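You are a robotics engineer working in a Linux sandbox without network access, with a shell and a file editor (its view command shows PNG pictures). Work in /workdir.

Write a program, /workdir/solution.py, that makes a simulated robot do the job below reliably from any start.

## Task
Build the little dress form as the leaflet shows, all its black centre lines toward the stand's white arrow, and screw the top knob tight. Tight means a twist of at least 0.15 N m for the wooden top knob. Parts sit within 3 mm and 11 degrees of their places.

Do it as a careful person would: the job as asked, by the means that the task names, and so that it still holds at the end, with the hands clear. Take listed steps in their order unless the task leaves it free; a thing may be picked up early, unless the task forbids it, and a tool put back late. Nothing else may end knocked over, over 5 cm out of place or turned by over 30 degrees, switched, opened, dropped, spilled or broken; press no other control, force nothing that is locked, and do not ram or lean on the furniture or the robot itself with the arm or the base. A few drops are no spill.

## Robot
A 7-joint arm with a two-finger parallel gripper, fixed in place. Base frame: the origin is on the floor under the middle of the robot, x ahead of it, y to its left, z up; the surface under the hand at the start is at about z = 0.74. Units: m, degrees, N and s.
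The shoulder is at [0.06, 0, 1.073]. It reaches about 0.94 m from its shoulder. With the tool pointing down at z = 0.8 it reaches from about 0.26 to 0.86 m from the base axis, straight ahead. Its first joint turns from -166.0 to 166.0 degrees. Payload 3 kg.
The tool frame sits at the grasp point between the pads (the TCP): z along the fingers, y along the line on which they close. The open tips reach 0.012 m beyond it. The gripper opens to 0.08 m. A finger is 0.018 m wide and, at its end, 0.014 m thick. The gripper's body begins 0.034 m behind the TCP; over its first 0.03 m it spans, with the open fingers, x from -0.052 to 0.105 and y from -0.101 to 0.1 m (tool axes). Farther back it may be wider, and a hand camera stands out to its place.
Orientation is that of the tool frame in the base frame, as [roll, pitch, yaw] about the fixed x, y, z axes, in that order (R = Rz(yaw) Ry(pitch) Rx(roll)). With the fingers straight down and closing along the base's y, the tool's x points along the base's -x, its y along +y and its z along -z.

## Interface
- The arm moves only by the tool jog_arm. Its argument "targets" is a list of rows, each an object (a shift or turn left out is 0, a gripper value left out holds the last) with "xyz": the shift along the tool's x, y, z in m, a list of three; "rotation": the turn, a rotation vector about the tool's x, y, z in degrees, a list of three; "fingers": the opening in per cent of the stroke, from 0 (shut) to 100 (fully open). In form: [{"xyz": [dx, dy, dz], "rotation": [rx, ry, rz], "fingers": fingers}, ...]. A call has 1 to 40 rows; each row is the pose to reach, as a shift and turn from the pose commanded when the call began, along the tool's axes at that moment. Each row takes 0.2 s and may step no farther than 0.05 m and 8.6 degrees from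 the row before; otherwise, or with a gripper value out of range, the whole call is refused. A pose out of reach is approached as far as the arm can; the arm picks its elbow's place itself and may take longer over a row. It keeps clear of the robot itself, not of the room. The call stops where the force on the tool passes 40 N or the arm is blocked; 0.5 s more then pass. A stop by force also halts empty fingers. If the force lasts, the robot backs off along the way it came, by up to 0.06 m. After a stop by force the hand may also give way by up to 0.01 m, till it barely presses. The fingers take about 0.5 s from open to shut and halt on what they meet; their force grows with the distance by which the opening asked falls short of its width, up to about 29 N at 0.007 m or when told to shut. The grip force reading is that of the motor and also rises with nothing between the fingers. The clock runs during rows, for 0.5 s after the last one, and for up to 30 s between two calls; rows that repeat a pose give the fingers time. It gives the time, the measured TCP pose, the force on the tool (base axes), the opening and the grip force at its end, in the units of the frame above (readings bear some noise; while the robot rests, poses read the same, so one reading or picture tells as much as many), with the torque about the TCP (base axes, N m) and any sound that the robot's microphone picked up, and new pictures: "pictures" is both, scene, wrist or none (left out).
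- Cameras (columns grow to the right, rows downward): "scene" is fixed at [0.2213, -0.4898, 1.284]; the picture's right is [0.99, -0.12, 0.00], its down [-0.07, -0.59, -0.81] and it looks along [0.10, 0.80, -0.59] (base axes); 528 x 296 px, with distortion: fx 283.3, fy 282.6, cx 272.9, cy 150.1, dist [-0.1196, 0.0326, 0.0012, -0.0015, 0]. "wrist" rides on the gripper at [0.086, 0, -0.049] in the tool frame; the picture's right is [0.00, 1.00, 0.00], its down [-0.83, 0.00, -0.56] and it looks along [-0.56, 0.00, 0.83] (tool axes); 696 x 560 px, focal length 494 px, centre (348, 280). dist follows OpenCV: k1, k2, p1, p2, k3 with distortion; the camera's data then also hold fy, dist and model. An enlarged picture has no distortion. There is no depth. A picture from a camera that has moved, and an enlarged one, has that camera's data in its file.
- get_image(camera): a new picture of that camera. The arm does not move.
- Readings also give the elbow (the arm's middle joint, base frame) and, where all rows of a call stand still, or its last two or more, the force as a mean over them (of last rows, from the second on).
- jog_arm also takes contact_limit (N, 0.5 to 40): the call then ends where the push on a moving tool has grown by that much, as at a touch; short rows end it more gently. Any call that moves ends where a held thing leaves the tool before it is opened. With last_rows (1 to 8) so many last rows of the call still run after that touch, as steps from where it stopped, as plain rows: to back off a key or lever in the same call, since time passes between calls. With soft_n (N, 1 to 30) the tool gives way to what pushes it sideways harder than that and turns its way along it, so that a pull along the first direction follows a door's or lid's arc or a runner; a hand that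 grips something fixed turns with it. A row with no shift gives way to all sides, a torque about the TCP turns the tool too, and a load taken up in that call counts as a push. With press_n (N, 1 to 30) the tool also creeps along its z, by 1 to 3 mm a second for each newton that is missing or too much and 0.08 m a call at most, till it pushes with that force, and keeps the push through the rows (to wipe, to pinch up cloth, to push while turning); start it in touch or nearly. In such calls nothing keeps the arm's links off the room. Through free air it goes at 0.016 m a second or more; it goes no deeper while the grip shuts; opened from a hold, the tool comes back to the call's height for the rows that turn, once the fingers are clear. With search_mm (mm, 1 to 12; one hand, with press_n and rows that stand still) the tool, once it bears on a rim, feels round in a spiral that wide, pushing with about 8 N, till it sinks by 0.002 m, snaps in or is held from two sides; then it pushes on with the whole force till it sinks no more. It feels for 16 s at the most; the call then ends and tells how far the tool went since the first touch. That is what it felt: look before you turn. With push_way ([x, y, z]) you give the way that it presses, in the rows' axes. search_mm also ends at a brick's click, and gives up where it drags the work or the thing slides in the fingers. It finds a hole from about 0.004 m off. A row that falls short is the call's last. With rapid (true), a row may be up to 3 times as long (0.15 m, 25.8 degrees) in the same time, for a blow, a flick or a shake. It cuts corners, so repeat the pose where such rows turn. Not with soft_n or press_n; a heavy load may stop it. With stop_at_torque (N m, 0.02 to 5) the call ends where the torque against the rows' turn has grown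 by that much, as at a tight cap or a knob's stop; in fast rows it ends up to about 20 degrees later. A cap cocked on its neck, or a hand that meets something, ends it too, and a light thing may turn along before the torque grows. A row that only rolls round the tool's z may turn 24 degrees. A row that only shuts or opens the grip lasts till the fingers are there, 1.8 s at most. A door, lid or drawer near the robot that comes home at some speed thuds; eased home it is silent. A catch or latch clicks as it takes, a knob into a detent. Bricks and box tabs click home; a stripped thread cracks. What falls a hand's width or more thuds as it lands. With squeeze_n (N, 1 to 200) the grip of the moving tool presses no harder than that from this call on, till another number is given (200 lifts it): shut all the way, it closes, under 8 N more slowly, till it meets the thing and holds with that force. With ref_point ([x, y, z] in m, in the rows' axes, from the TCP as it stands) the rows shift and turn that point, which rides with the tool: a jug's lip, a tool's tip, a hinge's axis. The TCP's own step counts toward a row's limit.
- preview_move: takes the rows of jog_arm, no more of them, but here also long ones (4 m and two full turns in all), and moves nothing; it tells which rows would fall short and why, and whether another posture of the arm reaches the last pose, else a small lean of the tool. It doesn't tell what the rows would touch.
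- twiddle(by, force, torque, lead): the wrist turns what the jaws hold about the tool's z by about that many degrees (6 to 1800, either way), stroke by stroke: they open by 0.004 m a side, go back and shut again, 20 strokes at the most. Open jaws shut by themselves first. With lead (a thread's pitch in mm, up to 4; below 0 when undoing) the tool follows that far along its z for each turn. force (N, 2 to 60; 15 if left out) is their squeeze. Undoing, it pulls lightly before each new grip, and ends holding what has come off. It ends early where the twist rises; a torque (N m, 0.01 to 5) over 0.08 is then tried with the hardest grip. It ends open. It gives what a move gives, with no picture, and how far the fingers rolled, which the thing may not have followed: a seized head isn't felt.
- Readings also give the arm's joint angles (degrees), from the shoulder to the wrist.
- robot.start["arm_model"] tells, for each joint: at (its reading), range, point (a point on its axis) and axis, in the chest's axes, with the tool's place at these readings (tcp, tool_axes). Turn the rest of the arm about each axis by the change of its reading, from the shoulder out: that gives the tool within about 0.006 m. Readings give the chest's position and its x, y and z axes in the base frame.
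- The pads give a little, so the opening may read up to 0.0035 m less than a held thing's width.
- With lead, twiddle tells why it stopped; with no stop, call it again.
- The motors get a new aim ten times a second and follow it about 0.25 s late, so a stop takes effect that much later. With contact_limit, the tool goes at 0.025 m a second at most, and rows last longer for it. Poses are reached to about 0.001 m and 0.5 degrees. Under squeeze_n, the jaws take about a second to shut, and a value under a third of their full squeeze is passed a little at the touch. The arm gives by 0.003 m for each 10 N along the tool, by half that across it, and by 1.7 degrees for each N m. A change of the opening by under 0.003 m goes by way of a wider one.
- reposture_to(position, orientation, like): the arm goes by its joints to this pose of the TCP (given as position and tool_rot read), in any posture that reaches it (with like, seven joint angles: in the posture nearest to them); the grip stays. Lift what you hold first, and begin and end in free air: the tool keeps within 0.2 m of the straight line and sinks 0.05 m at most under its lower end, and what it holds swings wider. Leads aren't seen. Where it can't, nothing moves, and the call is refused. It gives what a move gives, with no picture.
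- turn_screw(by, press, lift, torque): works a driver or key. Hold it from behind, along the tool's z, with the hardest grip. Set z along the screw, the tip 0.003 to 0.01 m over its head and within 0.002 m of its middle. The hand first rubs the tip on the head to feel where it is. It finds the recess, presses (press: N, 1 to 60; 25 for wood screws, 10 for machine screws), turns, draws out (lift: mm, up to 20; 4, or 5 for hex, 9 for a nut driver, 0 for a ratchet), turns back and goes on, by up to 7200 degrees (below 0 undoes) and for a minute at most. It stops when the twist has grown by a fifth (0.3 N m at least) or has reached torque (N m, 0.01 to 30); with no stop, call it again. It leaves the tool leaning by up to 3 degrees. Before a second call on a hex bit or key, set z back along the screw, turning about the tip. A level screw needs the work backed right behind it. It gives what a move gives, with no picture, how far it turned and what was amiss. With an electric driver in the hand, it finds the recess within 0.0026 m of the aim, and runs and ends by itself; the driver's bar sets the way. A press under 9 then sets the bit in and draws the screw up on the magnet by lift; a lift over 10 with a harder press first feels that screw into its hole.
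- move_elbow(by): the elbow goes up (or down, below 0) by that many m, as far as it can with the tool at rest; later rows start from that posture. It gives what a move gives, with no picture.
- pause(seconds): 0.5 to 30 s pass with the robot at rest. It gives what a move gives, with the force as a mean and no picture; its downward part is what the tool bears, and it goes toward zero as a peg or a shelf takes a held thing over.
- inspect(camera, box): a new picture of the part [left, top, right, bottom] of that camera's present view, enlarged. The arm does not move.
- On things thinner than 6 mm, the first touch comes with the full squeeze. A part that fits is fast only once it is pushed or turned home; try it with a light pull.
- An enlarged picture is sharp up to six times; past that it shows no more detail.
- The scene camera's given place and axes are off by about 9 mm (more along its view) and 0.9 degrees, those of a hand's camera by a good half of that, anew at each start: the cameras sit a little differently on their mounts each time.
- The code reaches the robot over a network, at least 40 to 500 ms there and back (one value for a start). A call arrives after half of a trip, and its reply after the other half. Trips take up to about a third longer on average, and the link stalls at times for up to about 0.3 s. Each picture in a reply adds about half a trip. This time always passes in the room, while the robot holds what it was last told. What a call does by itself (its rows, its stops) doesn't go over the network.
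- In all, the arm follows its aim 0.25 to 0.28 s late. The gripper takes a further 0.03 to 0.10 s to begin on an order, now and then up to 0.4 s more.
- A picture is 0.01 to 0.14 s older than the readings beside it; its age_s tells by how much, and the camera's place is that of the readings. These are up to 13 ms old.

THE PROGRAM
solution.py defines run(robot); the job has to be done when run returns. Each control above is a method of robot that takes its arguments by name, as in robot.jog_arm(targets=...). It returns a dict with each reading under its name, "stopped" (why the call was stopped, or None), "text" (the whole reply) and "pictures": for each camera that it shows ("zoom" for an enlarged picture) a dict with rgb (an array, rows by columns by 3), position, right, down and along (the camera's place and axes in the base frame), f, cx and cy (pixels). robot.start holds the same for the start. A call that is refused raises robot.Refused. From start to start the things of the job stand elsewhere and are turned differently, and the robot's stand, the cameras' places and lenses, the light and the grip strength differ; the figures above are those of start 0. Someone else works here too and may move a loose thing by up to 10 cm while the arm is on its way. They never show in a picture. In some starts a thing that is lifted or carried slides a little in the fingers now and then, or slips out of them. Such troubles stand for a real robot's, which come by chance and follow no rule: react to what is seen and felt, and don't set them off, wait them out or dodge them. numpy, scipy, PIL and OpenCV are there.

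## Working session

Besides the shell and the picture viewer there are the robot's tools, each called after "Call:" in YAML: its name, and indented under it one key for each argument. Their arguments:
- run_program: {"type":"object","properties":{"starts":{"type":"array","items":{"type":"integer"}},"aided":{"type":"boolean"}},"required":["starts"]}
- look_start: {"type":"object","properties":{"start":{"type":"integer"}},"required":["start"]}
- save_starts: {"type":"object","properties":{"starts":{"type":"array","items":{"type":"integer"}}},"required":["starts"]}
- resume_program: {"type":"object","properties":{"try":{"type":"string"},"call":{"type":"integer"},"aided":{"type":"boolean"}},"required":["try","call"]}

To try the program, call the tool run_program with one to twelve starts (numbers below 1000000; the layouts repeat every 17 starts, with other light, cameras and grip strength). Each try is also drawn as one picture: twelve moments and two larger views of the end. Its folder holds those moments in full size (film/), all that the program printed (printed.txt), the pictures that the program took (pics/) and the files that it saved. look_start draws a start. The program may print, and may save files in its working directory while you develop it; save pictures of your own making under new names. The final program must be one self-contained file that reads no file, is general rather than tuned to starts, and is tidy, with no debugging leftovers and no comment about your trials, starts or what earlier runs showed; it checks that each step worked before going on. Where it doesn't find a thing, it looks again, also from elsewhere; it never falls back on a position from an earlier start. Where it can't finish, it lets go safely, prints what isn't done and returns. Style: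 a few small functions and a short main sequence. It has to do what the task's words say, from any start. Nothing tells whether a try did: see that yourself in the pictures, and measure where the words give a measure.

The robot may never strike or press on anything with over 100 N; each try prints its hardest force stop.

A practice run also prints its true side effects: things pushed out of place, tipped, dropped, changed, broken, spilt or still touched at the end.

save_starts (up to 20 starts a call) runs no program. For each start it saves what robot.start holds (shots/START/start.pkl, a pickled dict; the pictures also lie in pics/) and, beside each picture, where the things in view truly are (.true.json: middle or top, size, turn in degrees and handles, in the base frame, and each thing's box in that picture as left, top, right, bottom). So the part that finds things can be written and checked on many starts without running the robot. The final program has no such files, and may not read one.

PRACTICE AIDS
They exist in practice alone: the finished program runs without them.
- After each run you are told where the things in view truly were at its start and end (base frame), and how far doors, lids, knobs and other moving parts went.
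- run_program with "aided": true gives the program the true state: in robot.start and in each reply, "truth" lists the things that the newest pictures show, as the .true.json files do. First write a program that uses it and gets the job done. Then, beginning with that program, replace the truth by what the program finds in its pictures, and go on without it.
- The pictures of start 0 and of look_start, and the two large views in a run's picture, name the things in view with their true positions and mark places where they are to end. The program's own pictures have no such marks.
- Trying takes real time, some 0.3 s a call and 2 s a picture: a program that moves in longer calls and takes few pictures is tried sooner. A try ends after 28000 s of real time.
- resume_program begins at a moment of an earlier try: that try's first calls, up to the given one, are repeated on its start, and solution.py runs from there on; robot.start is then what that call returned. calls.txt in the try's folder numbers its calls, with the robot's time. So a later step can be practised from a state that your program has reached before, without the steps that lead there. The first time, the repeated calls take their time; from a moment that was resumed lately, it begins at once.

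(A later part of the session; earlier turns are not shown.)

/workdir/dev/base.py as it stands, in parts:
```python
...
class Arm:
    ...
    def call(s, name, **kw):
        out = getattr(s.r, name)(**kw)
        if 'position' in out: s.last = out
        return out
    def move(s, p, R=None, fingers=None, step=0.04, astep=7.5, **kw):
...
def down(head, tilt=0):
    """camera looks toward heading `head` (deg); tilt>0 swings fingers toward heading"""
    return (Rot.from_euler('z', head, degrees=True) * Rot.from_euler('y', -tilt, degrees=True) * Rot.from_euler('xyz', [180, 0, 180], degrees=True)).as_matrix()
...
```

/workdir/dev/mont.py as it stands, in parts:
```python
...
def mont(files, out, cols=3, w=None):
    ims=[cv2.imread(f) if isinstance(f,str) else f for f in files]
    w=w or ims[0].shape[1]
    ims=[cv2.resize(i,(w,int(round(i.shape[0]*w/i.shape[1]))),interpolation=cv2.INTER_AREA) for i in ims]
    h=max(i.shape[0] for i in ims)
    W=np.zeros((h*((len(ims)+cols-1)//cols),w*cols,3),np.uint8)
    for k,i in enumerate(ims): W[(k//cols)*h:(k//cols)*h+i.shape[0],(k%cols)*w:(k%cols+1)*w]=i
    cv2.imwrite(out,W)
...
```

View /workdir/m.png

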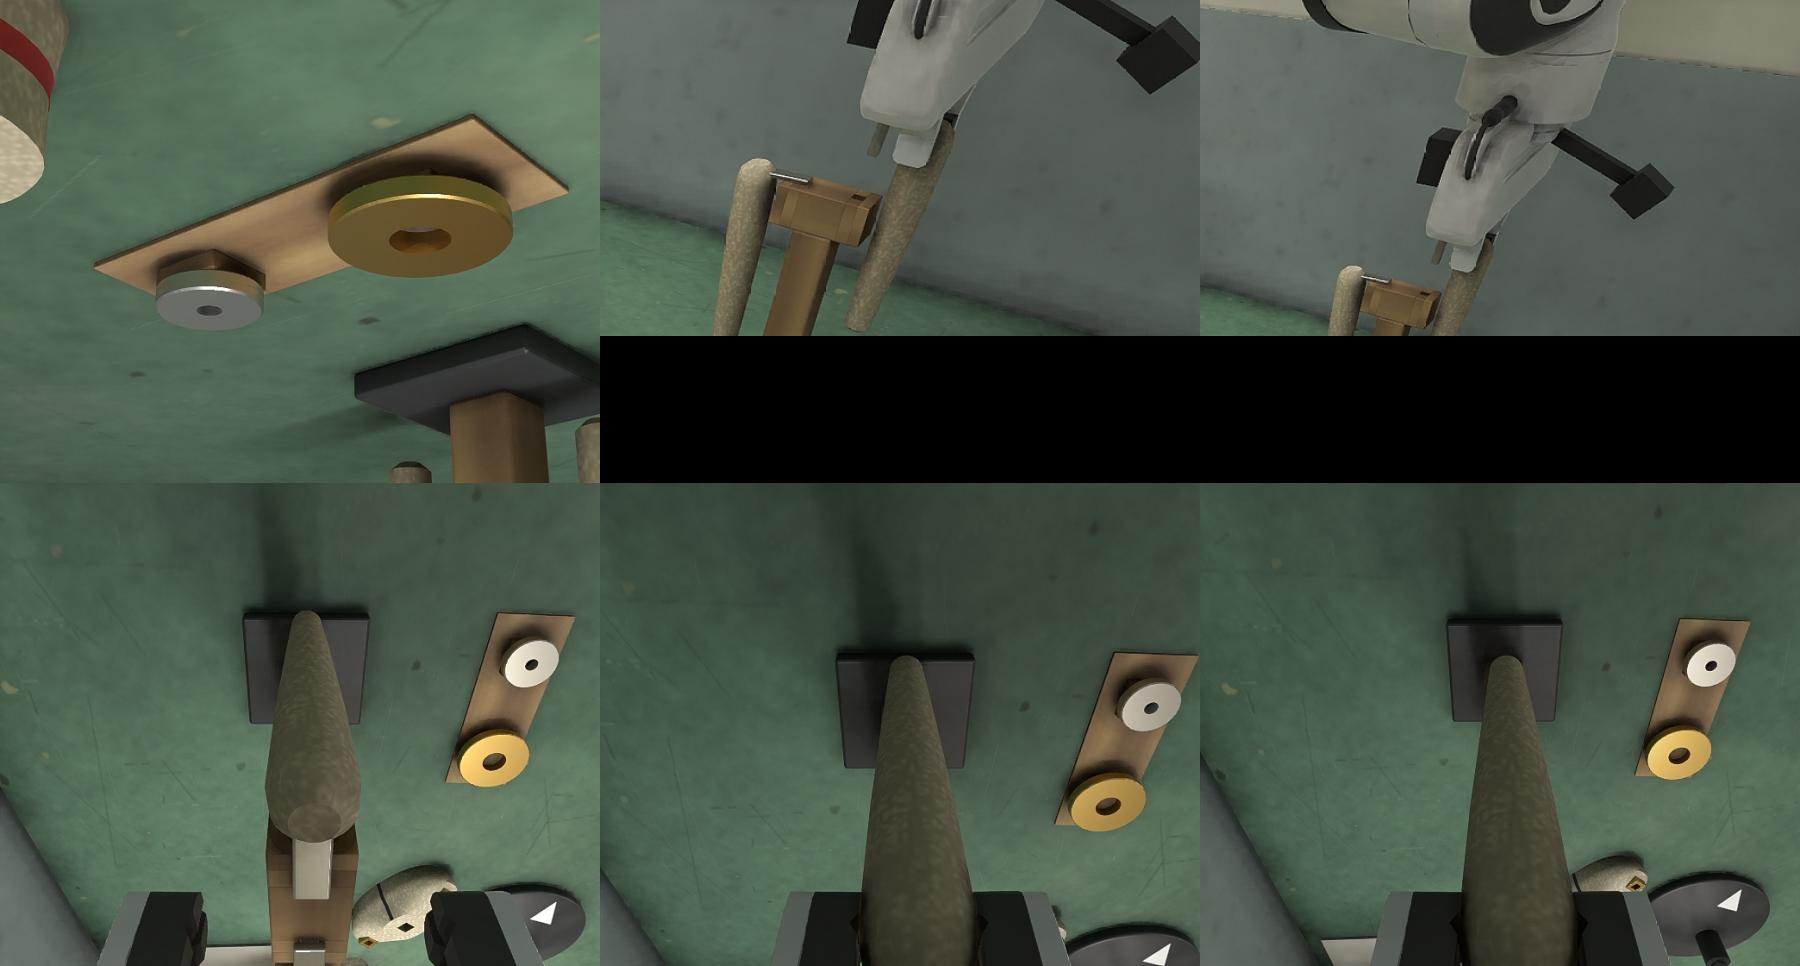

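```bash
cd /workdir; cat > dev/exp3.py <<'E'
def run(robot):
    a = Arm(robot); shots = []
    T = {}
    def shot(tag):
        a.call('jog_arm', targets=[{}] * 3)
        o = a.call('get_image', camera='wrist')
        shots.append((tag, {k: v for k, v in o.items()}))
        for t in o['truth']: T[t['name'] + (str(round(t['yaw'])) if 'padded' in t['name'] else '')] = t
        return o
    a.move([*a.p[:2], 1.15])
    for az in (10, 50, 90, 130):
        c, s = np.cos(np.radians(az)), np.sin(np.radians(az))
        a.move([0.06 + .45 * c, .45 * s, 1.2], down(az, -15))
        shot('survey')
    a.move([0.06, .45, 1.2], down(90, 0))
    for n in ('form stand', 'arm rest', 'shoulder section'):
        t = T[n]; c = np.array(t['centre']); az = np.degrees(np.arctan2(c[1], c[0] - .06))
        for dh in (-50, 50):
            R = down(az + dh)
            p = c - R @ [0.086, 0, 0] + R @ [.17, 0, 0]; p[2] = 1.08
            r = np.hypot(p[0] - .06, p[1]); k = np.clip(r, .3, .74) / r
            p[:2] = [.06 + (p[0] - .06) * k, p[1] * k]
            a.move(p, R); shot(n)
    pickle.dump((shots, T), open('shots.pkl', 'wb'))
E
cat dev/base.py dev/aidlib.py dev/exp3.py > solution.py; cat runs/005_start0/calls.txt | sed -n 28,46p | tr '\n' ';'; ls runs/005_start0/pics | grep png | head -30 | tr '\n' ' '; df -h /workdir | tail -1
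```

```text
28 50.7 s jog_arm;29 55.6 s jog_arm;30 56.9 s jog_arm;31 58.0 s jog_arm;32 59.0 s jog_arm;33 60.1 s jog_arm;34 60.5 s get_image;35 61.1 s inspect;36 64.5 s jog_arm;37 66.6 s jog_arm;38 68.3 s jog_arm;39 73.4 s jog_arm;40 75.7 s jog_arm;41 76.8 s jog_arm;42 77.9 s jog_arm;43 79.0 s jog_arm;44 81.5 s jog_arm;45 83.0 s jog_arm;46 84.3 s jog_arm;000_scene.png 000_wrist.png 010_wrist.png 019_wrist.png 020_zoom.png 021_wrist.png 023_wrist.png 024_wrist.png 035_wrist.png 043_wrist.png 044_zoom.png 046_wrist.png 047_wrist.png 049_wrist.png 059_wrist.png 068_wrist.png 069_zoom.png 070_wrist.png 074_wrist.png 075_wrist.png 076_wrist.png 086_wrist.png 094_wrist.png 095_zoom.png 096_wrist.png 100_wrist.png 101_wrist.png 102_wrist.png 113_wrist.png 119_wrist.png /dev/vda        252G  1.5G   80G   2% /
```

Call:
run_program:
  starts: [17,18,19,20,21,22,23,24,25]
  aided: true

```text
start 17: the program crashed; ended at 30 s after 20 calls; force stops 0; side effects: none; picture: runs/007_start17/film.png
truly, at the start (base frame, m): form stand middle [0.352, 0.226, 0.864], turned 20.0 degrees; brass seat ring middle [0.578, 0.187, 0.751], turned 129.0 degrees; hip section middle [0.341, 0.42, 0.758], turned -126.0 degrees; waist section middle [0.496, 0.074, 0.756], turned 51.0 degrees; rib section middle [0.197, 0.374, 0.754], turned -42.0 degrees; chest section middle [0.674, -0.053, 0.756], turned -64.0 degrees; shoulder section middle [0.495, 0.336, 0.755], turned 92.0 degrees; neck section middle [0.437, 0.451, 0.75], turned -36.0 degrees; steel neck ring middle [0.623, 0.133, 0.751], turned 129.0 degrees; padded arm middle [0.732, 0.202, 0.835], turned -48.0 degrees; padded arm middle [0.691, 0.248, 0.835], turned 132.0 degrees; wooden top knob middle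 [0.205, 0.529, 0.755], turned 86.0 degrees; ring rest middle [0.599, 0.162, 0.744], turned -51.0 degrees; arm rest middle [0.711, 0.225, 0.82], turned -48.0 degrees
truly, at the end (base frame, m): form stand middle [0.352, 0.226, 0.864], turned 20.0 degrees; brass seat ring middle [0.578, 0.187, 0.751], turned 129.0 degrees; hip section middle [0.341, 0.42, 0.758], turned -126.0 degrees; waist section middle [0.496, 0.074, 0.756], turned 51.0 degrees; rib section middle [0.197, 0.374, 0.754], turned -42.0 degrees; chest section middle [0.674, -0.053, 0.756], turned -64.0 degrees; shoulder section middle [0.495, 0.336, 0.755], turned 92.0 degrees; neck section middle [0.437, 0.451, 0.75], turned -36.0 degrees; steel neck ring middle [0.623, 0.133, 0.751], turned 129.0 degrees; padded arm middle [0.732, 0.202, 0.835], turned -48.0 degrees; padded arm middle [0.691, 0.248, 0.835], turned 132.0 degrees; wooden top knob middle [0.205, 0.529, 0.755], turned 86.0 degrees; ring rest middle [0.599, 0.162, 0.744], turned -51.0 degrees
Traceback (most recent call last):
  File "solution.py", line 84, in run
    t = T[n]; c = np.array(t['centre']); az = np.degrees(np.arctan2(c[1], c[0] - .06))
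        ~^^^
KeyError: 'arm rest'

start 18: the program ran to its end; ended at 53 s after 32 calls; force stops 0; side effects: none; picture: runs/007_start18/film.png
truly, at the start (base frame, m): form stand middle [0.553, 0.4, 0.864], turned 44.0 degrees; brass seat ring middle [0.694, 0.312, 0.751], turned 121.0 degrees; hip section middle [0.286, 0.654, 0.758], turned -77.0 degrees; waist section middle [0.604, 0.227, 0.756], turned 59.0 degrees; rib section middle [0.53, 0.577, 0.754], turned 48.0 degrees; chest section middle [0.678, 0.48, 0.756], turned 32.0 degrees; shoulder section middle [0.403, 0.474, 0.755], turned 163.0 degrees; neck section middle [0.448, 0.607, 0.75], turned 62.0 degrees; steel neck ring middle [0.73, 0.252, 0.751], turned 121.0 degrees; padded arm middle [0.864, 0.272, 0.835], turned -33.0 degrees; padded arm middle [0.812, 0.306, 0.835], turned 147.0 degrees; wooden top knob middle [0.297, 0.523, 0.755], turned -164.0 degrees
truly, at the end (base frame, m): form stand middle [0.553, 0.4, 0.864], turned 44.0 degrees; brass seat ring middle [0.694, 0.312, 0.751], turned 121.0 degrees; hip section middle [0.286, 0.654, 0.758], turned -77.0 degrees; waist section middle [0.604, 0.227, 0.756], turned 59.0 degrees; rib section middle [0.53, 0.577, 0.754], turned 48.0 degrees; chest section middle [0.678, 0.48, 0.756], turned 32.0 degrees; shoulder section middle [0.403, 0.474, 0.755], turned 163.0 degrees; neck section middle [0.448, 0.607, 0.75], turned 62.0 degrees; steel neck ring middle [0.73, 0.252, 0.751], turned 121.0 degrees; padded arm middle [0.864, 0.272, 0.835], turned -33.0 degrees; padded arm middle [0.812, 0.306, 0.835], turned 147.0 degrees; wooden top knob middle [0.297, 0.523, 0.755], turned -164.0 degrees

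start 19: the program ran to its end; ended at 59 s after 32 calls; force stops 0; side effects: none; picture: runs/007_start19/film.png
truly, at the start (base frame, m): form stand middle [0.657, 0.527, 0.864], turned 60.0 degrees; brass seat ring middle [0.494, 0.268, 0.751], turned 142.0 degrees; hip section middle [0.298, 0.507, 0.758], turned 119.0 degrees; waist section middle [0.417, 0.41, 0.756], turned -56.0 degrees; rib section middle [0.295, 0.722, 0.754], turned -159.0 degrees; chest section middle [0.57, 0.127, 0.756], turned -126.0 degrees; shoulder section middle [0.449, 0.578, 0.755], turned 116.0 degrees; neck section middle [0.141, 0.667, 0.75], turned 82.0 degrees; steel neck ring middle [0.55, 0.225, 0.751], turned 142.0 degrees; padded arm middle [0.735, 0.206, 0.835], turned -59.0 degrees; padded arm middle [0.703, 0.26, 0.835], turned 121.0 degrees; wooden top knob middle [0.477, 0.35, 0.755], turned -153.0 degrees
truly, at the end (base frame, m): form stand middle [0.657, 0.527, 0.864], turned 60.0 degrees; hip section middle [0.298, 0.507, 0.758], turned 119.0 degrees; waist section middle [0.417, 0.41, 0.756], turned -56.0 degrees; rib section middle [0.295, 0.722, 0.754], turned -159.0 degrees; shoulder section middle [0.449, 0.578, 0.755], turned 116.0 degrees; neck section middle [0.141, 0.667, 0.75], turned 82.0 degrees; wooden top knob middle [0.477, 0.35, 0.755], turned -153.0 degrees; dress form leaflet middle [0.498, 0.809, 0.873], turned -45.0 degrees

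start 20: the program ran to its end; ended at 49 s after 32 calls; force stops 0; side effects: none; picture: runs/007_start20/film.png
truly, at the start (base frame, m): form stand middle [0.48, 0.41, 0.864], turned 41.0 degrees; brass seat ring middle [0.455, 0.252, 0.751], turned 135.0 degrees; hip section middle [0.391, 0.187, 0.758], turned -64.0 degrees; waist section middle [0.528, 0.044, 0.756], turned 7.0 degrees; rib section middle [0.302, 0.356, 0.754], turned -30.0 degrees; chest section middle [0.661, 0.155, 0.756], turned -85.0 degrees; shoulder section middle [0.372, 0.487, 0.755], turned 56.0 degrees; neck section middle [0.149, 0.645, 0.75], turned -66.0 degrees; steel neck ring middle [0.505, 0.203, 0.751], turned 135.0 degrees; padded arm middle [0.741, 0.232, 0.835], turned -47.0 degrees; padded arm middle [0.699, 0.277, 0.835], turned 133.0 degrees; wooden top knob middle [0.147, 0.459, 0.755], turned -71.0 degrees; ring rest middle [0.478, 0.229, 0.744], turned -45.0 degrees; arm rest middle [0.72, 0.255, 0.82], turned -47.0 degrees
truly, at the end (base frame, m): form stand middle [0.48, 0.41, 0.864], turned 41.0 degrees; brass seat ring middle [0.455, 0.252, 0.751], turned 135.0 degrees; hip section middle [0.391, 0.187, 0.758], turned -64.0 degrees; waist section middle [0.528, 0.044, 0.756], turned 7.0 degrees; rib section middle [0.302, 0.356, 0.754], turned -30.0 degrees; chest section middle [0.661, 0.155, 0.756], turned -85.0 degrees; shoulder section middle [0.372, 0.487, 0.755], turned 56.0 degrees; neck section middle [0.149, 0.645, 0.75], turned -66.0 degrees; steel neck ring middle [0.505, 0.203, 0.751], turned 135.0 degrees; padded arm middle [0.699, 0.277, 0.835], turned 133.0 degrees; wooden top knob middle [0.147, 0.459, 0.755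], turned -71.0 degrees; ring rest middle [0.478, 0.229, 0.744], turned -45.0 degrees; dress form leaflet middle [0.409, 0.755, 0.873], turned -43.0 degrees; arm rest middle [0.72, 0.255, 0.82], turned -47.0 degrees

start 21: the program ran to its end; ended at 59 s after 32 calls; force stops 0; side effects: none; picture: runs/007_start21/film.png
truly, at the start (base frame, m): form stand middle [0.154, 0.466, 0.864], turned 35.0 degrees; brass seat ring middle [0.354, 0.445, 0.751], turned 158.0 degrees; hip section middle [-0.033, 0.511, 0.758], turned -135.0 degrees; waist section middle [0.554, 0.315, 0.756], turned 180.0 degrees; rib section middle [-0.161, 0.527, 0.754], turned -118.0 degrees; chest section middle [0.6, 0.422, 0.756], turned 66.0 degrees; shoulder section middle [0.299, 0.669, 0.755], turned 48.0 degrees; neck section middle [0.01, 0.402, 0.75], turned 45.0 degrees; steel neck ring middle [0.419, 0.418, 0.751], turned 158.0 degrees; padded arm middle [0.498, 0.57, 0.835], turned -6.0 degrees; padded arm middle [0.436, 0.576, 0.835], turned 174.0 degrees; wooden top knob middle [0.449, 0.328, 0.755], turned 49.0 degrees; ring rest middle [0.384, 0.433, 0.744], turned -22.0 degrees; arm rest middle [0.467, 0.573, 0.82], turned -6.0 degrees
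truly, at the end (base frame, m): form stand middle [0.154, 0.466, 0.864], turned 35.0 degrees; hip section middle [-0.033, 0.511, 0.758], turned -135.0 degrees; rib section middle [-0.161, 0.527, 0.754], turned -118.0 degrees; shoulder section middle [0.299, 0.669, 0.755], turned 48.0 degrees; neck section middle [0.01, 0.402, 0.75], turned 45.0 degrees; padded arm middle [0.436, 0.576, 0.835], turned 174.0 degrees; arm rest middle [0.467, 0.573, 0.82], turned -6.0 degrees

start 22: the program ran to its end; ended at 54 s after 32 calls; force stops 0; side effects: none; picture: runs/007_start22/film.png
truly, at the start (base frame, m): form stand middle [0.496, 0.479, 0.864], turned -108.0 degrees; brass seat ring middle [0.589, 0.28, 0.751], turned 163.0 degrees; hip section middle [0.275, 0.435, 0.758], turned 70.0 degrees; waist section middle [0.688, 0.45, 0.756], turned 73.0 degrees; rib section middle [0.269, 0.626, 0.754], turned 74.0 degrees; chest section middle [0.714, 0.122, 0.756], turned 144.0 degrees; shoulder section middle [0.397, 0.649, 0.755], turned -38.0 degrees; neck section middle [0.141, 0.61, 0.75], turned -27.0 degrees; steel neck ring middle [0.656, 0.259, 0.751], turned 163.0 degrees; padded arm middle [0.829, 0.343, 0.835], turned -18.0 degrees; padded arm middle [0.77, 0.363, 0.835], turned 162.0 degrees; wooden top knob middle [0.252, 0.784, 0.755], turned 35.0 degrees; ring rest middle [0.62, 0.27, 0.744], turned -17.0 degrees
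truly, at the end (base frame, m): form stand middle [0.496, 0.479, 0.864], turned -108.0 degrees; hip section middle [0.275, 0.435, 0.758], turned 70.0 degrees; rib section middle [0.269, 0.626, 0.754], turned 74.0 degrees; shoulder section middle [0.397, 0.649, 0.755], turned -38.0 degrees; neck section middle [0.141, 0.61, 0.75], turned -27.0 degrees; wooden top knob middle [0.252, 0.784, 0.755], turned 35.0 degrees; dress form leaflet middle [0.489, 0.798, 0.873], turned -42.0 degrees

start 23: the program ran to its end; ended at 46 s after 32 calls; force stops 0; side effects: none; picture: runs/007_start23/film.png
truly, at the start (base frame, m): form stand middle [0.555, 0.48, 0.864], turned -116.0 degrees; brass seat ring middle [0.505, 0.279, 0.751], turned 115.0 degrees; hip section middle [0.354, 0.464, 0.758], turned 142.0 degrees; waist section middle [0.32, 0.341, 0.756], turned 122.0 degrees; rib section middle [0.142, 0.646, 0.754], turned -92.0 degrees; chest section middle [0.747, 0.18, 0.756], turned 101.0 degrees; shoulder section middle [0.367, 0.579, 0.755], turned -45.0 degrees; neck section middle [0.297, 0.664, 0.75], turned 138.0 degrees; steel neck ring middle [0.534, 0.215, 0.751], turned 115.0 degrees; padded arm middle [0.698, 0.352, 0.835], turned -59.0 degrees; padded arm middle [0.666, 0.405, 0.835], turned 121.0 degrees; wooden top knob middle [0.385, 0.284, 0.755], turned -99.0 degrees
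truly, at the end (base frame, m): form stand middle [0.555, 0.48, 0.864], turned -116.0 degrees; hip section middle [0.354, 0.464, 0.758], turned 142.0 degrees; waist section middle [0.32, 0.341, 0.756], turned 122.0 degrees; rib section middle [0.142, 0.646, 0.754], turned -92.0 degrees; shoulder section middle [0.367, 0.579, 0.755], turned -45.0 degrees; neck section middle [0.297, 0.664, 0.75], turned 138.0 degrees; wooden top knob middle [0.385, 0.284, 0.755], turned -99.0 degrees; dress form leaflet middle [0.389, 0.844, 0.873], turned -45.0 degrees

start 24: the program crashed; ended at 32 s after 20 calls; force stops 0; side effects: none; picture: runs/007_start24/film.png
truly, at the start (base frame, m): form stand middle [0.472, 0.108, 0.864], turned -156.0 degrees; brass seat ring middle [0.591, 0.221, 0.751], turned 125.0 degrees; hip section middle [0.335, 0.365, 0.758], turned 176.0 degrees; waist section middle [0.607, 0.019, 0.756], turned -31.0 degrees; rib section middle [0.511, 0.334, 0.754], turned -103.0 degrees; chest section middle [0.783, 0.081, 0.756], turned -154.0 degrees; shoulder section middle [0.374, 0.512, 0.755], turned -114.0 degrees; neck section middle [0.313, 0.255, 0.75], turned -2.0 degrees; steel neck ring middle [0.631, 0.163, 0.751], turned 125.0 degrees; padded arm middle [0.793, 0.226, 0.835], turned -15.0 degrees; padded arm middle [0.733, 0.243, 0.835], turned 165.0 degrees; wooden top knob middle [0.223, 0.393, 0.755], turned -128.0 degrees; ring rest middle [0.609, 0.194, 0.744], turned -55.0 degrees
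truly, at the end (base frame, m): form stand middle [0.472, 0.108, 0.864], turned -156.0 degrees; brass seat ring middle [0.591, 0.221, 0.751], turned 125.0 degrees; hip section middle [0.335, 0.365, 0.758], turned 176.0 degrees; waist section middle [0.607, 0.019, 0.756], turned -31.0 degrees; rib section middle [0.511, 0.334, 0.754], turned -103.0 degrees; chest section middle [0.783, 0.081, 0.756], turned -154.0 degrees; shoulder section middle [0.374, 0.512, 0.755], turned -114.0 degrees; neck section middle [0.313, 0.255, 0.75], turned -2.0 degrees; steel neck ring middle [0.631, 0.163, 0.751], turned 125.0 degrees; padded arm middle [0.793, 0.226, 0.835], turned -15.0 degrees; padded arm middle [0.733, 0.243, 0.835], turned 165.0 degrees; wooden top knob middle [0.223, 0.393, 0.755], turned -128.0 degrees; ring rest middle [0.609, 0.194, 0.744], turned -55.0 degrees
Traceback (most recent call last):
  File "solution.py", line 84, in run
    t = T[n]; c = np.array(t['centre']); az = np.degrees(np.arctan2(c[1], c[0] - .06))
        ~^^^
KeyError: 'arm rest'

start 25: the program ran to its end; ended at 46 s after 32 calls; force stops 0; side effects: none; picture: runs/007_start25/film.png
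truly, at the start (base frame, m): form stand middle [0.775, 0.421, 0.864], turned 49.0 degrees; brass seat ring middle [0.658, 0.338, 0.751], turned 143.0 degrees; hip section middle [0.3, 0.403, 0.758], turned -171.0 degrees; waist section middle [0.618, 0.069, 0.756], turned 77.0 degrees; rib section middle [0.498, 0.36, 0.754], turned -168.0 degrees; chest section middle [0.846, 0.077, 0.756], turned -38.0 degrees; shoulder section middle [0.426, 0.531, 0.755], turned -155.0 degrees; neck section middle [0.399, 0.294, 0.75], turned 90.0 degrees; steel neck ring middle [0.714, 0.295, 0.751], turned 143.0 degrees; padded arm middle [0.815, 0.221, 0.835], turned -36.0 degrees; padded arm middle [0.765, 0.257, 0.835], turned 144.0 degrees; wooden top knob middle [0.577, 0.447, 0.755], turned 174.0 degrees
truly, at the end (base frame, m): form stand middle [0.775, 0.421, 0.864], turned 49.0 degrees; hip section middle [0.3, 0.403, 0.758], turned -171.0 degrees; waist section middle [0.618, 0.069, 0.756], turned 77.0 degrees; rib section middle [0.498, 0.36, 0.754], turned -168.0 degrees; chest section middle [0.846, 0.077, 0.756], turned -38.0 degrees; shoulder section middle [0.426, 0.531, 0.755], turned -155.0 degrees; neck section middle [0.399, 0.294, 0.75], turned 90.0 degrees; wooden top knob middle [0.577, 0.447, 0.755], turned 174.0 degrees; dress form leaflet middle [0.546, 0.68, 0.873], turned -45.0 degrees; ring rest middle [0.684, 0.318, 0.744], turned -37.0 degrees
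```

```bash
cd /workdir; sed -i "s/t = T\[n\]; c = np.array/t = T.get(n) or [v for k, v in T.items() if 'padded' in k][0]; c = np.array/" dev/exp3.py; cat dev/base.py dev/aidlib.py dev/exp3.py > solution.py
```

```text
(no output)
```

Call:
run_program:
  starts: [17,24,26,27,28,29,30,31,32,33]
  aided: true

```text
start 17: the program ran to its end; ended at 49 s after 32 calls; force stops 0; side effects: none; picture: runs/008_start17/film.png
truly, at the start (base frame, m): form stand middle [0.352, 0.226, 0.864], turned 20.0 degrees; brass seat ring middle [0.578, 0.187, 0.751], turned 129.0 degrees; hip section middle [0.341, 0.42, 0.758], turned -126.0 degrees; waist section middle [0.496, 0.074, 0.756], turned 51.0 degrees; rib section middle [0.197, 0.374, 0.754], turned -42.0 degrees; chest section middle [0.674, -0.053, 0.756], turned -64.0 degrees; shoulder section middle [0.495, 0.336, 0.755], turned 92.0 degrees; neck section middle [0.437, 0.451, 0.75], turned -36.0 degrees; steel neck ring middle [0.623, 0.133, 0.751], turned 129.0 degrees; padded arm middle [0.732, 0.202, 0.835], turned -48.0 degrees; padded arm middle [0.691, 0.248, 0.835], turned 132.0 degrees; wooden top knob middle [0.205, 0.529, 0.755], turned 86.0 degrees; ring rest middle [0.599, 0.162, 0.744], turned -51.0 degrees; arm rest middle [0.711, 0.225, 0.82], turned -48.0 degrees
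truly, at the end (base frame, m): form stand middle [0.352, 0.226, 0.864], turned 20.0 degrees; brass seat ring middle [0.578, 0.187, 0.751], turned 129.0 degrees; hip section middle [0.341, 0.42, 0.758], turned -126.0 degrees; waist section middle [0.496, 0.074, 0.756], turned 51.0 degrees; rib section middle [0.197, 0.374, 0.754], turned -42.0 degrees; chest section middle [0.674, -0.053, 0.756], turned -64.0 degrees; shoulder section middle [0.495, 0.336, 0.755], turned 92.0 degrees; neck section middle [0.437, 0.451, 0.75], turned -36.0 degrees; steel neck ring middle [0.623, 0.133, 0.751], turned 129.0 degrees; padded arm middle [0.732, 0.202, 0.835], turned -48.0 degrees; padded arm middle [0.691, 0.248, 0.835], turned 132.0 degrees; wooden top knob middle [0.205, 0.529, 0.755], turned 86.0 degrees; arm rest middle [0.711, 0.225, 0.82], turned -48.0 degrees; ring rest middle [0.599, 0.162, 0.744], turned -51.0 degrees

start 24: the program ran to its end; ended at 53 s after 32 calls; force stops 0; side effects: none; picture: runs/008_start24/film.png
truly, at the start (base frame, m): form stand middle [0.472, 0.108, 0.864], turned -156.0 degrees; brass seat ring middle [0.591, 0.221, 0.751], turned 125.0 degrees; hip section middle [0.335, 0.365, 0.758], turned 176.0 degrees; waist section middle [0.607, 0.019, 0.756], turned -31.0 degrees; rib section middle [0.511, 0.334, 0.754], turned -103.0 degrees; chest section middle [0.783, 0.081, 0.756], turned -154.0 degrees; shoulder section middle [0.374, 0.512, 0.755], turned -114.0 degrees; neck section middle [0.313, 0.255, 0.75], turned -2.0 degrees; steel neck ring middle [0.631, 0.163, 0.751], turned 125.0 degrees; padded arm middle [0.793, 0.226, 0.835], turned -15.0 degrees; padded arm middle [0.733, 0.243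, 0.835], turned 165.0 degrees; wooden top knob middle [0.223, 0.393, 0.755], turned -128.0 degrees; ring rest middle [0.609, 0.194, 0.744], turned -55.0 degrees
truly, at the end (base frame, m): form stand middle [0.472, 0.108, 0.864], turned -156.0 degrees; brass seat ring middle [0.591, 0.221, 0.751], turned 125.0 degrees; hip section middle [0.335, 0.365, 0.758], turned 176.0 degrees; waist section middle [0.607, 0.019, 0.756], turned -31.0 degrees; rib section middle [0.511, 0.334, 0.754], turned -103.0 degrees; shoulder section middle [0.374, 0.512, 0.755], turned -114.0 degrees; neck section middle [0.313, 0.255, 0.75], turned -2.0 degrees; padded arm middle [0.733, 0.243, 0.835], turned 165.0 degrees; wooden top knob middle [0.223, 0.393, 0.755], turned -128.0 degrees; dress form leaflet middle [0.484, 0.678, 0.873], turned -43.0 degrees

start 26: the program ran to its end; ended at 48 s after 32 calls; force stops 0; side effects: none; picture: runs/008_start26/film.png
truly, at the start (base frame, m): form stand middle [0.537, 0.347, 0.864], turned 56.0 degrees; brass seat ring middle [0.489, 0.159, 0.751], turned 115.0 degrees; hip section middle [0.393, 0.24, 0.758], turned 5.0 degrees; waist section middle [0.652, -0.016, 0.756], turned -102.0 degrees; rib section middle [0.136, 0.486, 0.754], turned 60.0 degrees; chest section middle [0.707, 0.125, 0.756], turned 0.0 degrees; shoulder section middle [0.463, 0.501, 0.755], turned -47.0 degrees; neck section middle [0.313, 0.443, 0.75], turned -136.0 degrees; steel neck ring middle [0.518, 0.095, 0.751], turned 115.0 degrees; padded arm middle [0.801, 0.23, 0.835], turned -8.0 degrees; padded arm middle [0.74, 0.239, 0.835], turned 172.0 degrees; wooden top knob middle [0.447, 0.067, 0.755], turned -41.0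 degrees; ring rest middle [0.502, 0.129, 0.744], turned -65.0 degrees; arm rest middle [0.77, 0.234, 0.82], turned -8.0 degrees
truly, at the end (base frame, m): form stand middle [0.537, 0.347, 0.864], turned 56.0 degrees; brass seat ring middle [0.489, 0.159, 0.751], turned 115.0 degrees; hip section middle [0.393, 0.24, 0.758], turned 5.0 degrees; waist section middle [0.652, -0.016, 0.756], turned -102.0 degrees; rib section middle [0.136, 0.486, 0.754], turned 60.0 degrees; chest section middle [0.707, 0.125, 0.756], turned 0.0 degrees; shoulder section middle [0.463, 0.501, 0.755], turned -47.0 degrees; neck section middle [0.313, 0.443, 0.75], turned -136.0 degrees; steel neck ring middle [0.518, 0.095, 0.751], turned 115.0 degrees; padded arm middle [0.74, 0.239, 0.835], turned 172.0 degrees; wooden top knob middle [0.447, 0.067, 0.755], turned -41.0 degrees; dress form leaflet middle [0.51, 0.656, 0.873], turned -46.0 degrees; arm rest middle [0.77, 0.234, 0.82], turned -8.0 degrees; ring rest middle [0.502, 0.129, 0.744], turned -65.0 degrees

start 27: the program ran to its end; ended at 51 s after 32 calls; force stops 0; side effects: none; picture: runs/008_start27/film.png
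truly, at the start (base frame, m): form stand middle [0.653, 0.442, 0.864], turned 141.0 degrees; brass seat ring middle [0.646, 0.261, 0.751], turned 133.0 degrees; hip section middle [0.386, 0.407, 0.758], turned 175.0 degrees; waist section middle [0.524, 0.316, 0.756], turned 166.0 degrees; rib section middle [0.255, 0.655, 0.754], turned 73.0 degrees; chest section middle [0.574, 0.176, 0.756], turned 17.0 degrees; shoulder section middle [0.347, 0.557, 0.755], turned -173.0 degrees; neck section middle [0.253, 0.456, 0.75], turned -42.0 degrees; steel neck ring middle [0.694, 0.209, 0.751], turned 133.0 degrees; padded arm middle [0.816, 0.304, 0.835], turned -82.0 degrees; padded arm middle [0.808, 0.365, 0.835], turned 98.0 degrees; wooden top knob middle [0.582, 0.522, 0.755], turned 29.0 degrees
truly, at the end (base frame, m): hip section middle [0.386, 0.407, 0.758], turned 175.0 degrees; rib section middle [0.255, 0.655, 0.754], turned 73.0 degrees; shoulder section middle [0.347, 0.557, 0.755], turned -173.0 degrees; neck section middle [0.253, 0.456, 0.75], turned -42.0 degrees; wooden top knob middle [0.582, 0.522, 0.755], turned 29.0 degrees; dress form leaflet middle [0.532, 0.753, 0.873], turned -45.0 degrees

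start 28: the program ran to its end; ended at 55 s after 32 calls; force stops 0; side effects: none; picture: runs/008_start28/film.png
truly, at the start (base frame, m): form stand middle [0.472, 0.338, 0.864], turned -126.0 degrees; brass seat ring middle [0.592, 0.191, 0.751], turned 148.0 degrees; hip section middle [0.35, 0.207, 0.758], turned 11.0 degrees; waist section middle [0.656, 0.386, 0.756], turned -26.0 degrees; rib section middle [0.263, 0.335, 0.754], turned 73.0 degrees; chest section middle [0.517, 0.098, 0.756], turned -7.0 degrees; shoulder section middle [0.178, 0.612, 0.755], turned 69.0 degrees; neck section middle [0.317, 0.514, 0.75], turned -111.0 degrees; steel neck ring middle [0.651, 0.155, 0.751], turned 148.0 degrees; padded arm middle [0.761, 0.256, 0.835], turned -20.0 degrees; padded arm middle [0.702, 0.277, 0.835], turned 160.0 degrees; wooden top knob middle [0.376, 0.399, 0.755], turned -140.0 degrees; washer rest middle [0.0, 0.58, 0.748], turned -45.0 degrees; yellow fly weight middle [0.095, 0.668, 0.753], turned 135.0 degrees; yellow fly weight middle [0.152, 0.725, 0.753], turned 135.0 degrees; dress form leaflet middle [0.433, 0.646, 0.873], turned -44.0 degrees
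truly, at the end (base frame, m): form stand middle [0.472, 0.338, 0.864], turned -126.0 degrees; brass seat ring middle [0.592, 0.191, 0.751], turned 148.0 degrees; hip section middle [0.35, 0.207, 0.758], turned 11.0 degrees; waist section middle [0.656, 0.386, 0.756], turned -26.0 degrees; rib section middle [0.263, 0.335, 0.754], turned 73.0 degrees; chest section middle [0.517, 0.098, 0.756], turned -7.0 degrees; shoulder section middle [0.178, 0.612, 0.755], turned 69.0 degrees; neck section middle [0.317, 0.514, 0.75], turned -111.0 degrees; steel neck ring middle [0.651, 0.155, 0.751], turned 148.0 degrees; padded arm middle [0.761, 0.256, 0.835], turned -20.0 degrees; padded arm middle [0.702, 0.277, 0.835], turned 160.0 degrees; wooden top knob middle [0.376, 0.399, 0.755], turned -140.0 degrees; dress form leaflet middle [0.433, 0.646, 0.873], turned -44.0 degrees; yellow fly weight middle [0.095, 0.668, 0.753], turned 135.0 degrees; yellow fly weight middle [0.152, 0.725, 0.753], turned 135.0 degrees; thick washer middle [0.02, 0.6, 0.755], turned -45.0 degrees

start 29: the program ran to its end; ended at 58 s after 32 calls; force stops 0; side effects: none; picture: runs/008_start29/film.png
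truly, at the start (base frame, m): form stand middle [0.33, 0.518, 0.864], turned -118.0 degrees; brass seat ring middle [0.388, 0.385, 0.751], turned 146.0 degrees; hip section middle [0.181, 0.65, 0.758], turned 52.0 degrees; waist section middle [0.685, 0.431, 0.756], turned 115.0 degrees; rib section middle [0.021, 0.647, 0.754], turned 177.0 degrees; chest section middle [0.486, 0.182, 0.756], turned -129.0 degrees; shoulder section middle [0.219, 0.757, 0.755], turned 131.0 degrees; neck section middle [0.241, 0.421, 0.75], turned 69.0 degrees; steel neck ring middle [0.446, 0.346, 0.751], turned 146.0 degrees; padded arm middle [0.534, 0.446, 0.835], turned -81.0 degrees; padded arm middle [0.524, 0.508, 0.835], turned 99.0 degrees; wooden top knob middle [0.375, 0.241, 0.755], turned 1.0 degrees; arm rest middle [0.529, 0.477, 0.82], turned -81.0 degrees; ring rest middle [0.415, 0.367, 0.744], turned -34.0 degrees
truly, at the end (base frame, m): form stand middle [0.33, 0.518, 0.864], turned -118.0 degrees; hip section middle [0.181, 0.65, 0.758], turned 52.0 degrees; rib section middle [0.021, 0.647, 0.754], turned 177.0 degrees; shoulder section middle [0.219, 0.757, 0.755], turned 131.0 degrees; neck section middle [0.241, 0.421, 0.75], turned 69.0 degrees; dress form leaflet middle [0.356, 0.879, 0.873], turned -45.0 degrees

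start 30: the program ran to its end; ended at 49 s after 32 calls; force stops 0; side effects: none; picture: runs/008_start30/film.png
truly, at the start (base frame, m): form stand middle [0.501, 0.534, 0.864], turned -64.0 degrees; brass seat ring middle [0.421, 0.425, 0.751], turned 139.0 degrees; hip section middle [0.157, 0.719, 0.758], turned -26.0 degrees; waist section middle [0.341, 0.344, 0.756], turned -99.0 degrees; rib section middle [0.248, 0.575, 0.754], turned 170.0 degrees; chest section middle [0.727, 0.327, 0.756], turned -137.0 degrees; shoulder section middle [0.283, 0.448, 0.755], turned -135.0 degrees; neck section middle [0.203, 0.492, 0.75], turned 58.0 degrees; steel neck ring middle [0.474, 0.379, 0.751], turned 139.0 degrees; padded arm middle [0.678, 0.444, 0.835], turned -36.0 degrees; padded arm middle [0.628, 0.48, 0.835], turned 144.0 degrees; wooden top knob middle [0.096, 0.53, 0.755], turned -108.0 degrees
truly, at the end (base frame, m): form stand middle [0.501, 0.534, 0.864], turned -64.0 degrees; brass seat ring middle [0.421, 0.425, 0.751], turned 139.0 degrees; hip section middle [0.157, 0.719, 0.758], turned -26.0 degrees; waist section middle [0.341, 0.344, 0.756], turned -99.0 degrees; rib section middle [0.248, 0.575, 0.754], turned 170.0 degrees; chest section middle [0.727, 0.327, 0.756], turned -137.0 degrees; shoulder section middle [0.283, 0.448, 0.755], turned -135.0 degrees; neck section middle [0.203, 0.492, 0.75], turned 58.0 degrees; steel neck ring middle [0.474, 0.379, 0.751], turned 139.0 degrees; padded arm middle [0.678, 0.444, 0.835], turned -36.0 degrees; padded arm middle [0.628, 0.48, 0.835], turned 144.0 degrees; wooden top knob middle [0.096, 0.53, 0.755], turned -108.0 degrees; ring rest middle [0.445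, 0.404, 0.744], turned -41.0 degrees; arm rest middle [0.653, 0.462, 0.82], turned -36.0 degrees

start 31: the program ran to its end; ended at 56 s after 32 calls; force stops 0; side effects: none; picture: runs/008_start31/film.png
truly, at the start (base frame, m): form stand middle [0.58, 0.298, 0.864], turned 66.0 degrees; brass seat ring middle [0.647, 0.168, 0.751], turned 112.0 degrees; hip section middle [0.343, 0.529, 0.758], turned 66.0 degrees; waist section middle [0.489, 0.452, 0.756], turned 146.0 degrees; rib section middle [0.216, 0.406, 0.754], turned -162.0 degrees; chest section middle [0.596, 0.042, 0.756], turned 162.0 degrees; shoulder section middle [0.441, 0.221, 0.755], turned 140.0 degrees; neck section middle [0.3, 0.349, 0.75], turned -147.0 degrees; steel neck ring middle [0.674, 0.103, 0.751], turned 112.0 degrees; padded arm middle [0.843, 0.127, 0.835], turned -78.0 degrees; padded arm middle [0.83, 0.188, 0.835], turned 102.0 degrees; wooden top knob middle [0.259, 0.594, 0.755], turned -14.0 degrees; ring rest middle [0.66, 0.138, 0.744], turned -68.0 degrees
truly, at the end (base frame, m): form stand middle [0.58, 0.298, 0.864], turned 66.0 degrees; brass seat ring middle [0.647, 0.168, 0.751], turned 112.0 degrees; hip section middle [0.343, 0.529, 0.758], turned 66.0 degrees; waist section middle [0.489, 0.452, 0.756], turned 146.0 degrees; rib section middle [0.216, 0.406, 0.754], turned -162.0 degrees; chest section middle [0.596, 0.042, 0.756], turned 162.0 degrees; shoulder section middle [0.441, 0.221, 0.755], turned 140.0 degrees; neck section middle [0.3, 0.349, 0.75], turned -147.0 degrees; steel neck ring middle [0.674, 0.103, 0.751], turned 112.0 degrees; padded arm middle [0.843, 0.127, 0.835], turned -78.0 degrees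; padded arm middle [0.83, 0.188, 0.835], turned 102.0 degrees; wooden top knob middle [0.259, 0.594, 0.755], turned -14.0 degrees; ring rest middle [0.66, 0.138, 0.744], turned -68.0 degrees

start 32: the program ran to its end; ended at 57 s after 32 calls; force stops 0; side effects: none; picture: runs/008_start32/film.png
truly, at the start (base frame, m): form stand middle [0.436, 0.54, 0.864], turned -137.0 degrees; brass seat ring middle [0.516, 0.319, 0.751], turned 136.0 degrees; hip section middle [0.37, 0.397, 0.758], turned -137.0 degrees; waist section middle [0.449, 0.213, 0.756], turned -118.0 degrees; rib section middle [0.181, 0.512, 0.754], turned 40.0 degrees; chest section middle [0.584, 0.47, 0.756], turned 148.0 degrees; shoulder section middle [0.343, 0.66, 0.755], turned -54.0 degrees; neck section middle [0.248, 0.611, 0.75], turned 118.0 degrees; steel neck ring middle [0.566, 0.27, 0.751], turned 136.0 degrees; padded arm middle [0.754, 0.282, 0.835], turned -68.0 degrees; padded arm middle [0.73, 0.339, 0.835], turned 112.0 degrees; wooden top knob middle [0.249, 0.4, 0.755], turned -124.0 degrees; ring rest middle [0.539, 0.296, 0.744], turned -44.0 degrees; arm rest middle [0.742, 0.31, 0.82], turned -68.0 degrees
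truly, at the end (base frame, m): form stand middle [0.436, 0.54, 0.864], turned -137.0 degrees; hip section middle [0.37, 0.397, 0.758], turned -137.0 degrees; waist section middle [0.449, 0.213, 0.756], turned -118.0 degrees; rib section middle [0.181, 0.512, 0.754], turned 40.0 degrees; chest section middle [0.584, 0.47, 0.756], turned 148.0 degrees; shoulder section middle [0.343, 0.66, 0.755], turned -54.0 degrees; neck section middle [0.248, 0.611, 0.75], turned 118.0 degrees; wooden top knob middle [0.249, 0.4, 0.755], turned -124.0 degrees; dress form leaflet middle [0.429, 0.807, 0.873], turned -44.0 degrees

start 33: the program ran to its end; ended at 50 s after 32 calls; force stops 0; side effects: none; picture: runs/008_start33/film.png
truly, at the start (base frame, m): form stand middle [0.456, 0.276, 0.864], turned -82.0 degrees; brass seat ring middle [0.549, 0.145, 0.751], turned 129.0 degrees; hip section middle [0.293, 0.333, 0.758], turned -123.0 degrees; waist section middle [0.515, 0.024, 0.756], turned -104.0 degrees; rib section middle [0.325, 0.459, 0.754], turned 125.0 degrees; chest section middle [0.675, -0.028, 0.756], turned 171.0 degrees; shoulder section middle [0.13, 0.457, 0.755], turned 16.0 degrees; neck section middle [0.229, 0.419, 0.75], turned 180.0 degrees; steel neck ring middle [0.594, 0.091, 0.751], turned 129.0 degrees; padded arm middle [0.649, 0.184, 0.835], turned -72.0 degrees; padded arm middle [0.63, 0.243, 0.835], turned 108.0 degrees; wooden top knob middle [0.312, 0.225, 0.755], turned 83.0 degrees; arm rest middle [0.64, 0.213, 0.82], turned -72.0 degrees; dress form leaflet middle [0.462, 0.588, 0.873], turned -49.0 degrees; ring rest middle [0.57, 0.12, 0.744], turned -51.0 degrees
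truly, at the end (base frame, m): form stand middle [0.456, 0.276, 0.864], turned -82.0 degrees; brass seat ring middle [0.549, 0.145, 0.751], turned 129.0 degrees; hip section middle [0.293, 0.333, 0.758], turned -123.0 degrees; waist section middle [0.515, 0.024, 0.756], turned -104.0 degrees; rib section middle [0.325, 0.459, 0.754], turned 125.0 degrees; chest section middle [0.675, -0.028, 0.756], turned 171.0 degrees; shoulder section middle [0.13, 0.457, 0.755], turned 16.0 degrees; neck section middle [0.229, 0.419, 0.75], turned 180.0 degrees; steel neck ring middle [0.594, 0.091, 0.751], turned 129.0 degrees; padded arm middle [0.649, 0.184, 0.835], turned -72.0 degrees; padded arm middle [0.63, 0.243, 0.835], turned 108.0 degrees; wooden top knob middle [0.312, 0.225, 0.755], turned 83.0 degrees; thick washer middle [0.055, 0.564, 0.755], turned -45.0 degrees; thick washer middle [0.016, 0.525, 0.755], turned -45.0 degrees; washer rest middle [0.035, 0.544, 0.748], turned -45.0 degrees; yellow fly weight middle [0.131, 0.633, 0.753], turned 135.0 degrees
```

```bash
cd /workdir; cat > dev/data.py <<'E'
import pickle, glob, json, numpy as np, cv2
def load(s):
    f=sorted(glob.glob(f'/workdir/runs/00[78]_start{s}/shots.pkl'))[-1]
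    return pickle.load(open(f,'rb'))
def ortho(pic, z=0.74, box=(-0.35,1.15,-0.35,1.15), res=0.003):
    x,y=np.meshgrid(np.arange(box[0],box[1],res),np.arange(box[3],box[2],-res))
    d=np.stack([x,y,np.full_like(x,z)],-1)-pic['position']; w=d@pic['along']
    w=np.where(w>0.01,w,1e-9)
    u=pic['cx']+pic['f']*(d@pic['right'])/w; v=pic['cy']+pic['f']*(d@pic['down'])/w
    H,W=pic['rgb'].shape[:2]
    return cv2.remap(pic['rgb'],u.astype('f4'),v.astype('f4'),cv2.INTER_LINEAR),(u>0)&(u<W-1)&(v>0)&(v<H-1),np.hypot(u-W/2,(v-H/2)*.3)+1e3*((v>430)&(abs(u-348)>150))
E
cat > dev/v1.py <<'E'
import sys; sys.path.insert(0,'dev')
from data import *; from mont import mont
from scipy.spatial.transform import Rotation as Rot
out=[]
for s in (17,19,21,22,25,29):
    shots,T=load(s); M=None
    for tag,o in shots[:4]:
        im,ok,d=ortho(o['pictures']['wrist']); d[~ok]=1e9
        if M is None: M=np.zeros_like(im); D=np.full(d.shape,1e8)
        M[d<D]=im[d<D]; D=np.minimum(d,D)
    out.append(M[:,:,::-1].copy())
mont(out,'m.png',3)
shots,T=load(19)
for tag,o in shots:
    p=o['pictures']['wrist']; R=Rot.from_euler('xyz',o['tool_rot'],degrees=True).as_matrix()
    print(np.round(R.T@(p['position']-o['position'])*1000,1), np.round(R.T@p['along'],4), np.round(R.T@p['right'],4), p['age_s'], o['joint angles'])
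E
python3 dev/v1.py
```

```text
Traceback (most recent call last):
  File "/workdir/dev/v1.py", line 15, in <module>
    p=o['pictures']['wrist']; R=Rot.from_euler('xyz',o['tool_rot'],degrees=True).as_matrix()
                                                     ~^^^^^^^^^^^^
KeyError: 'tool_rot'
```

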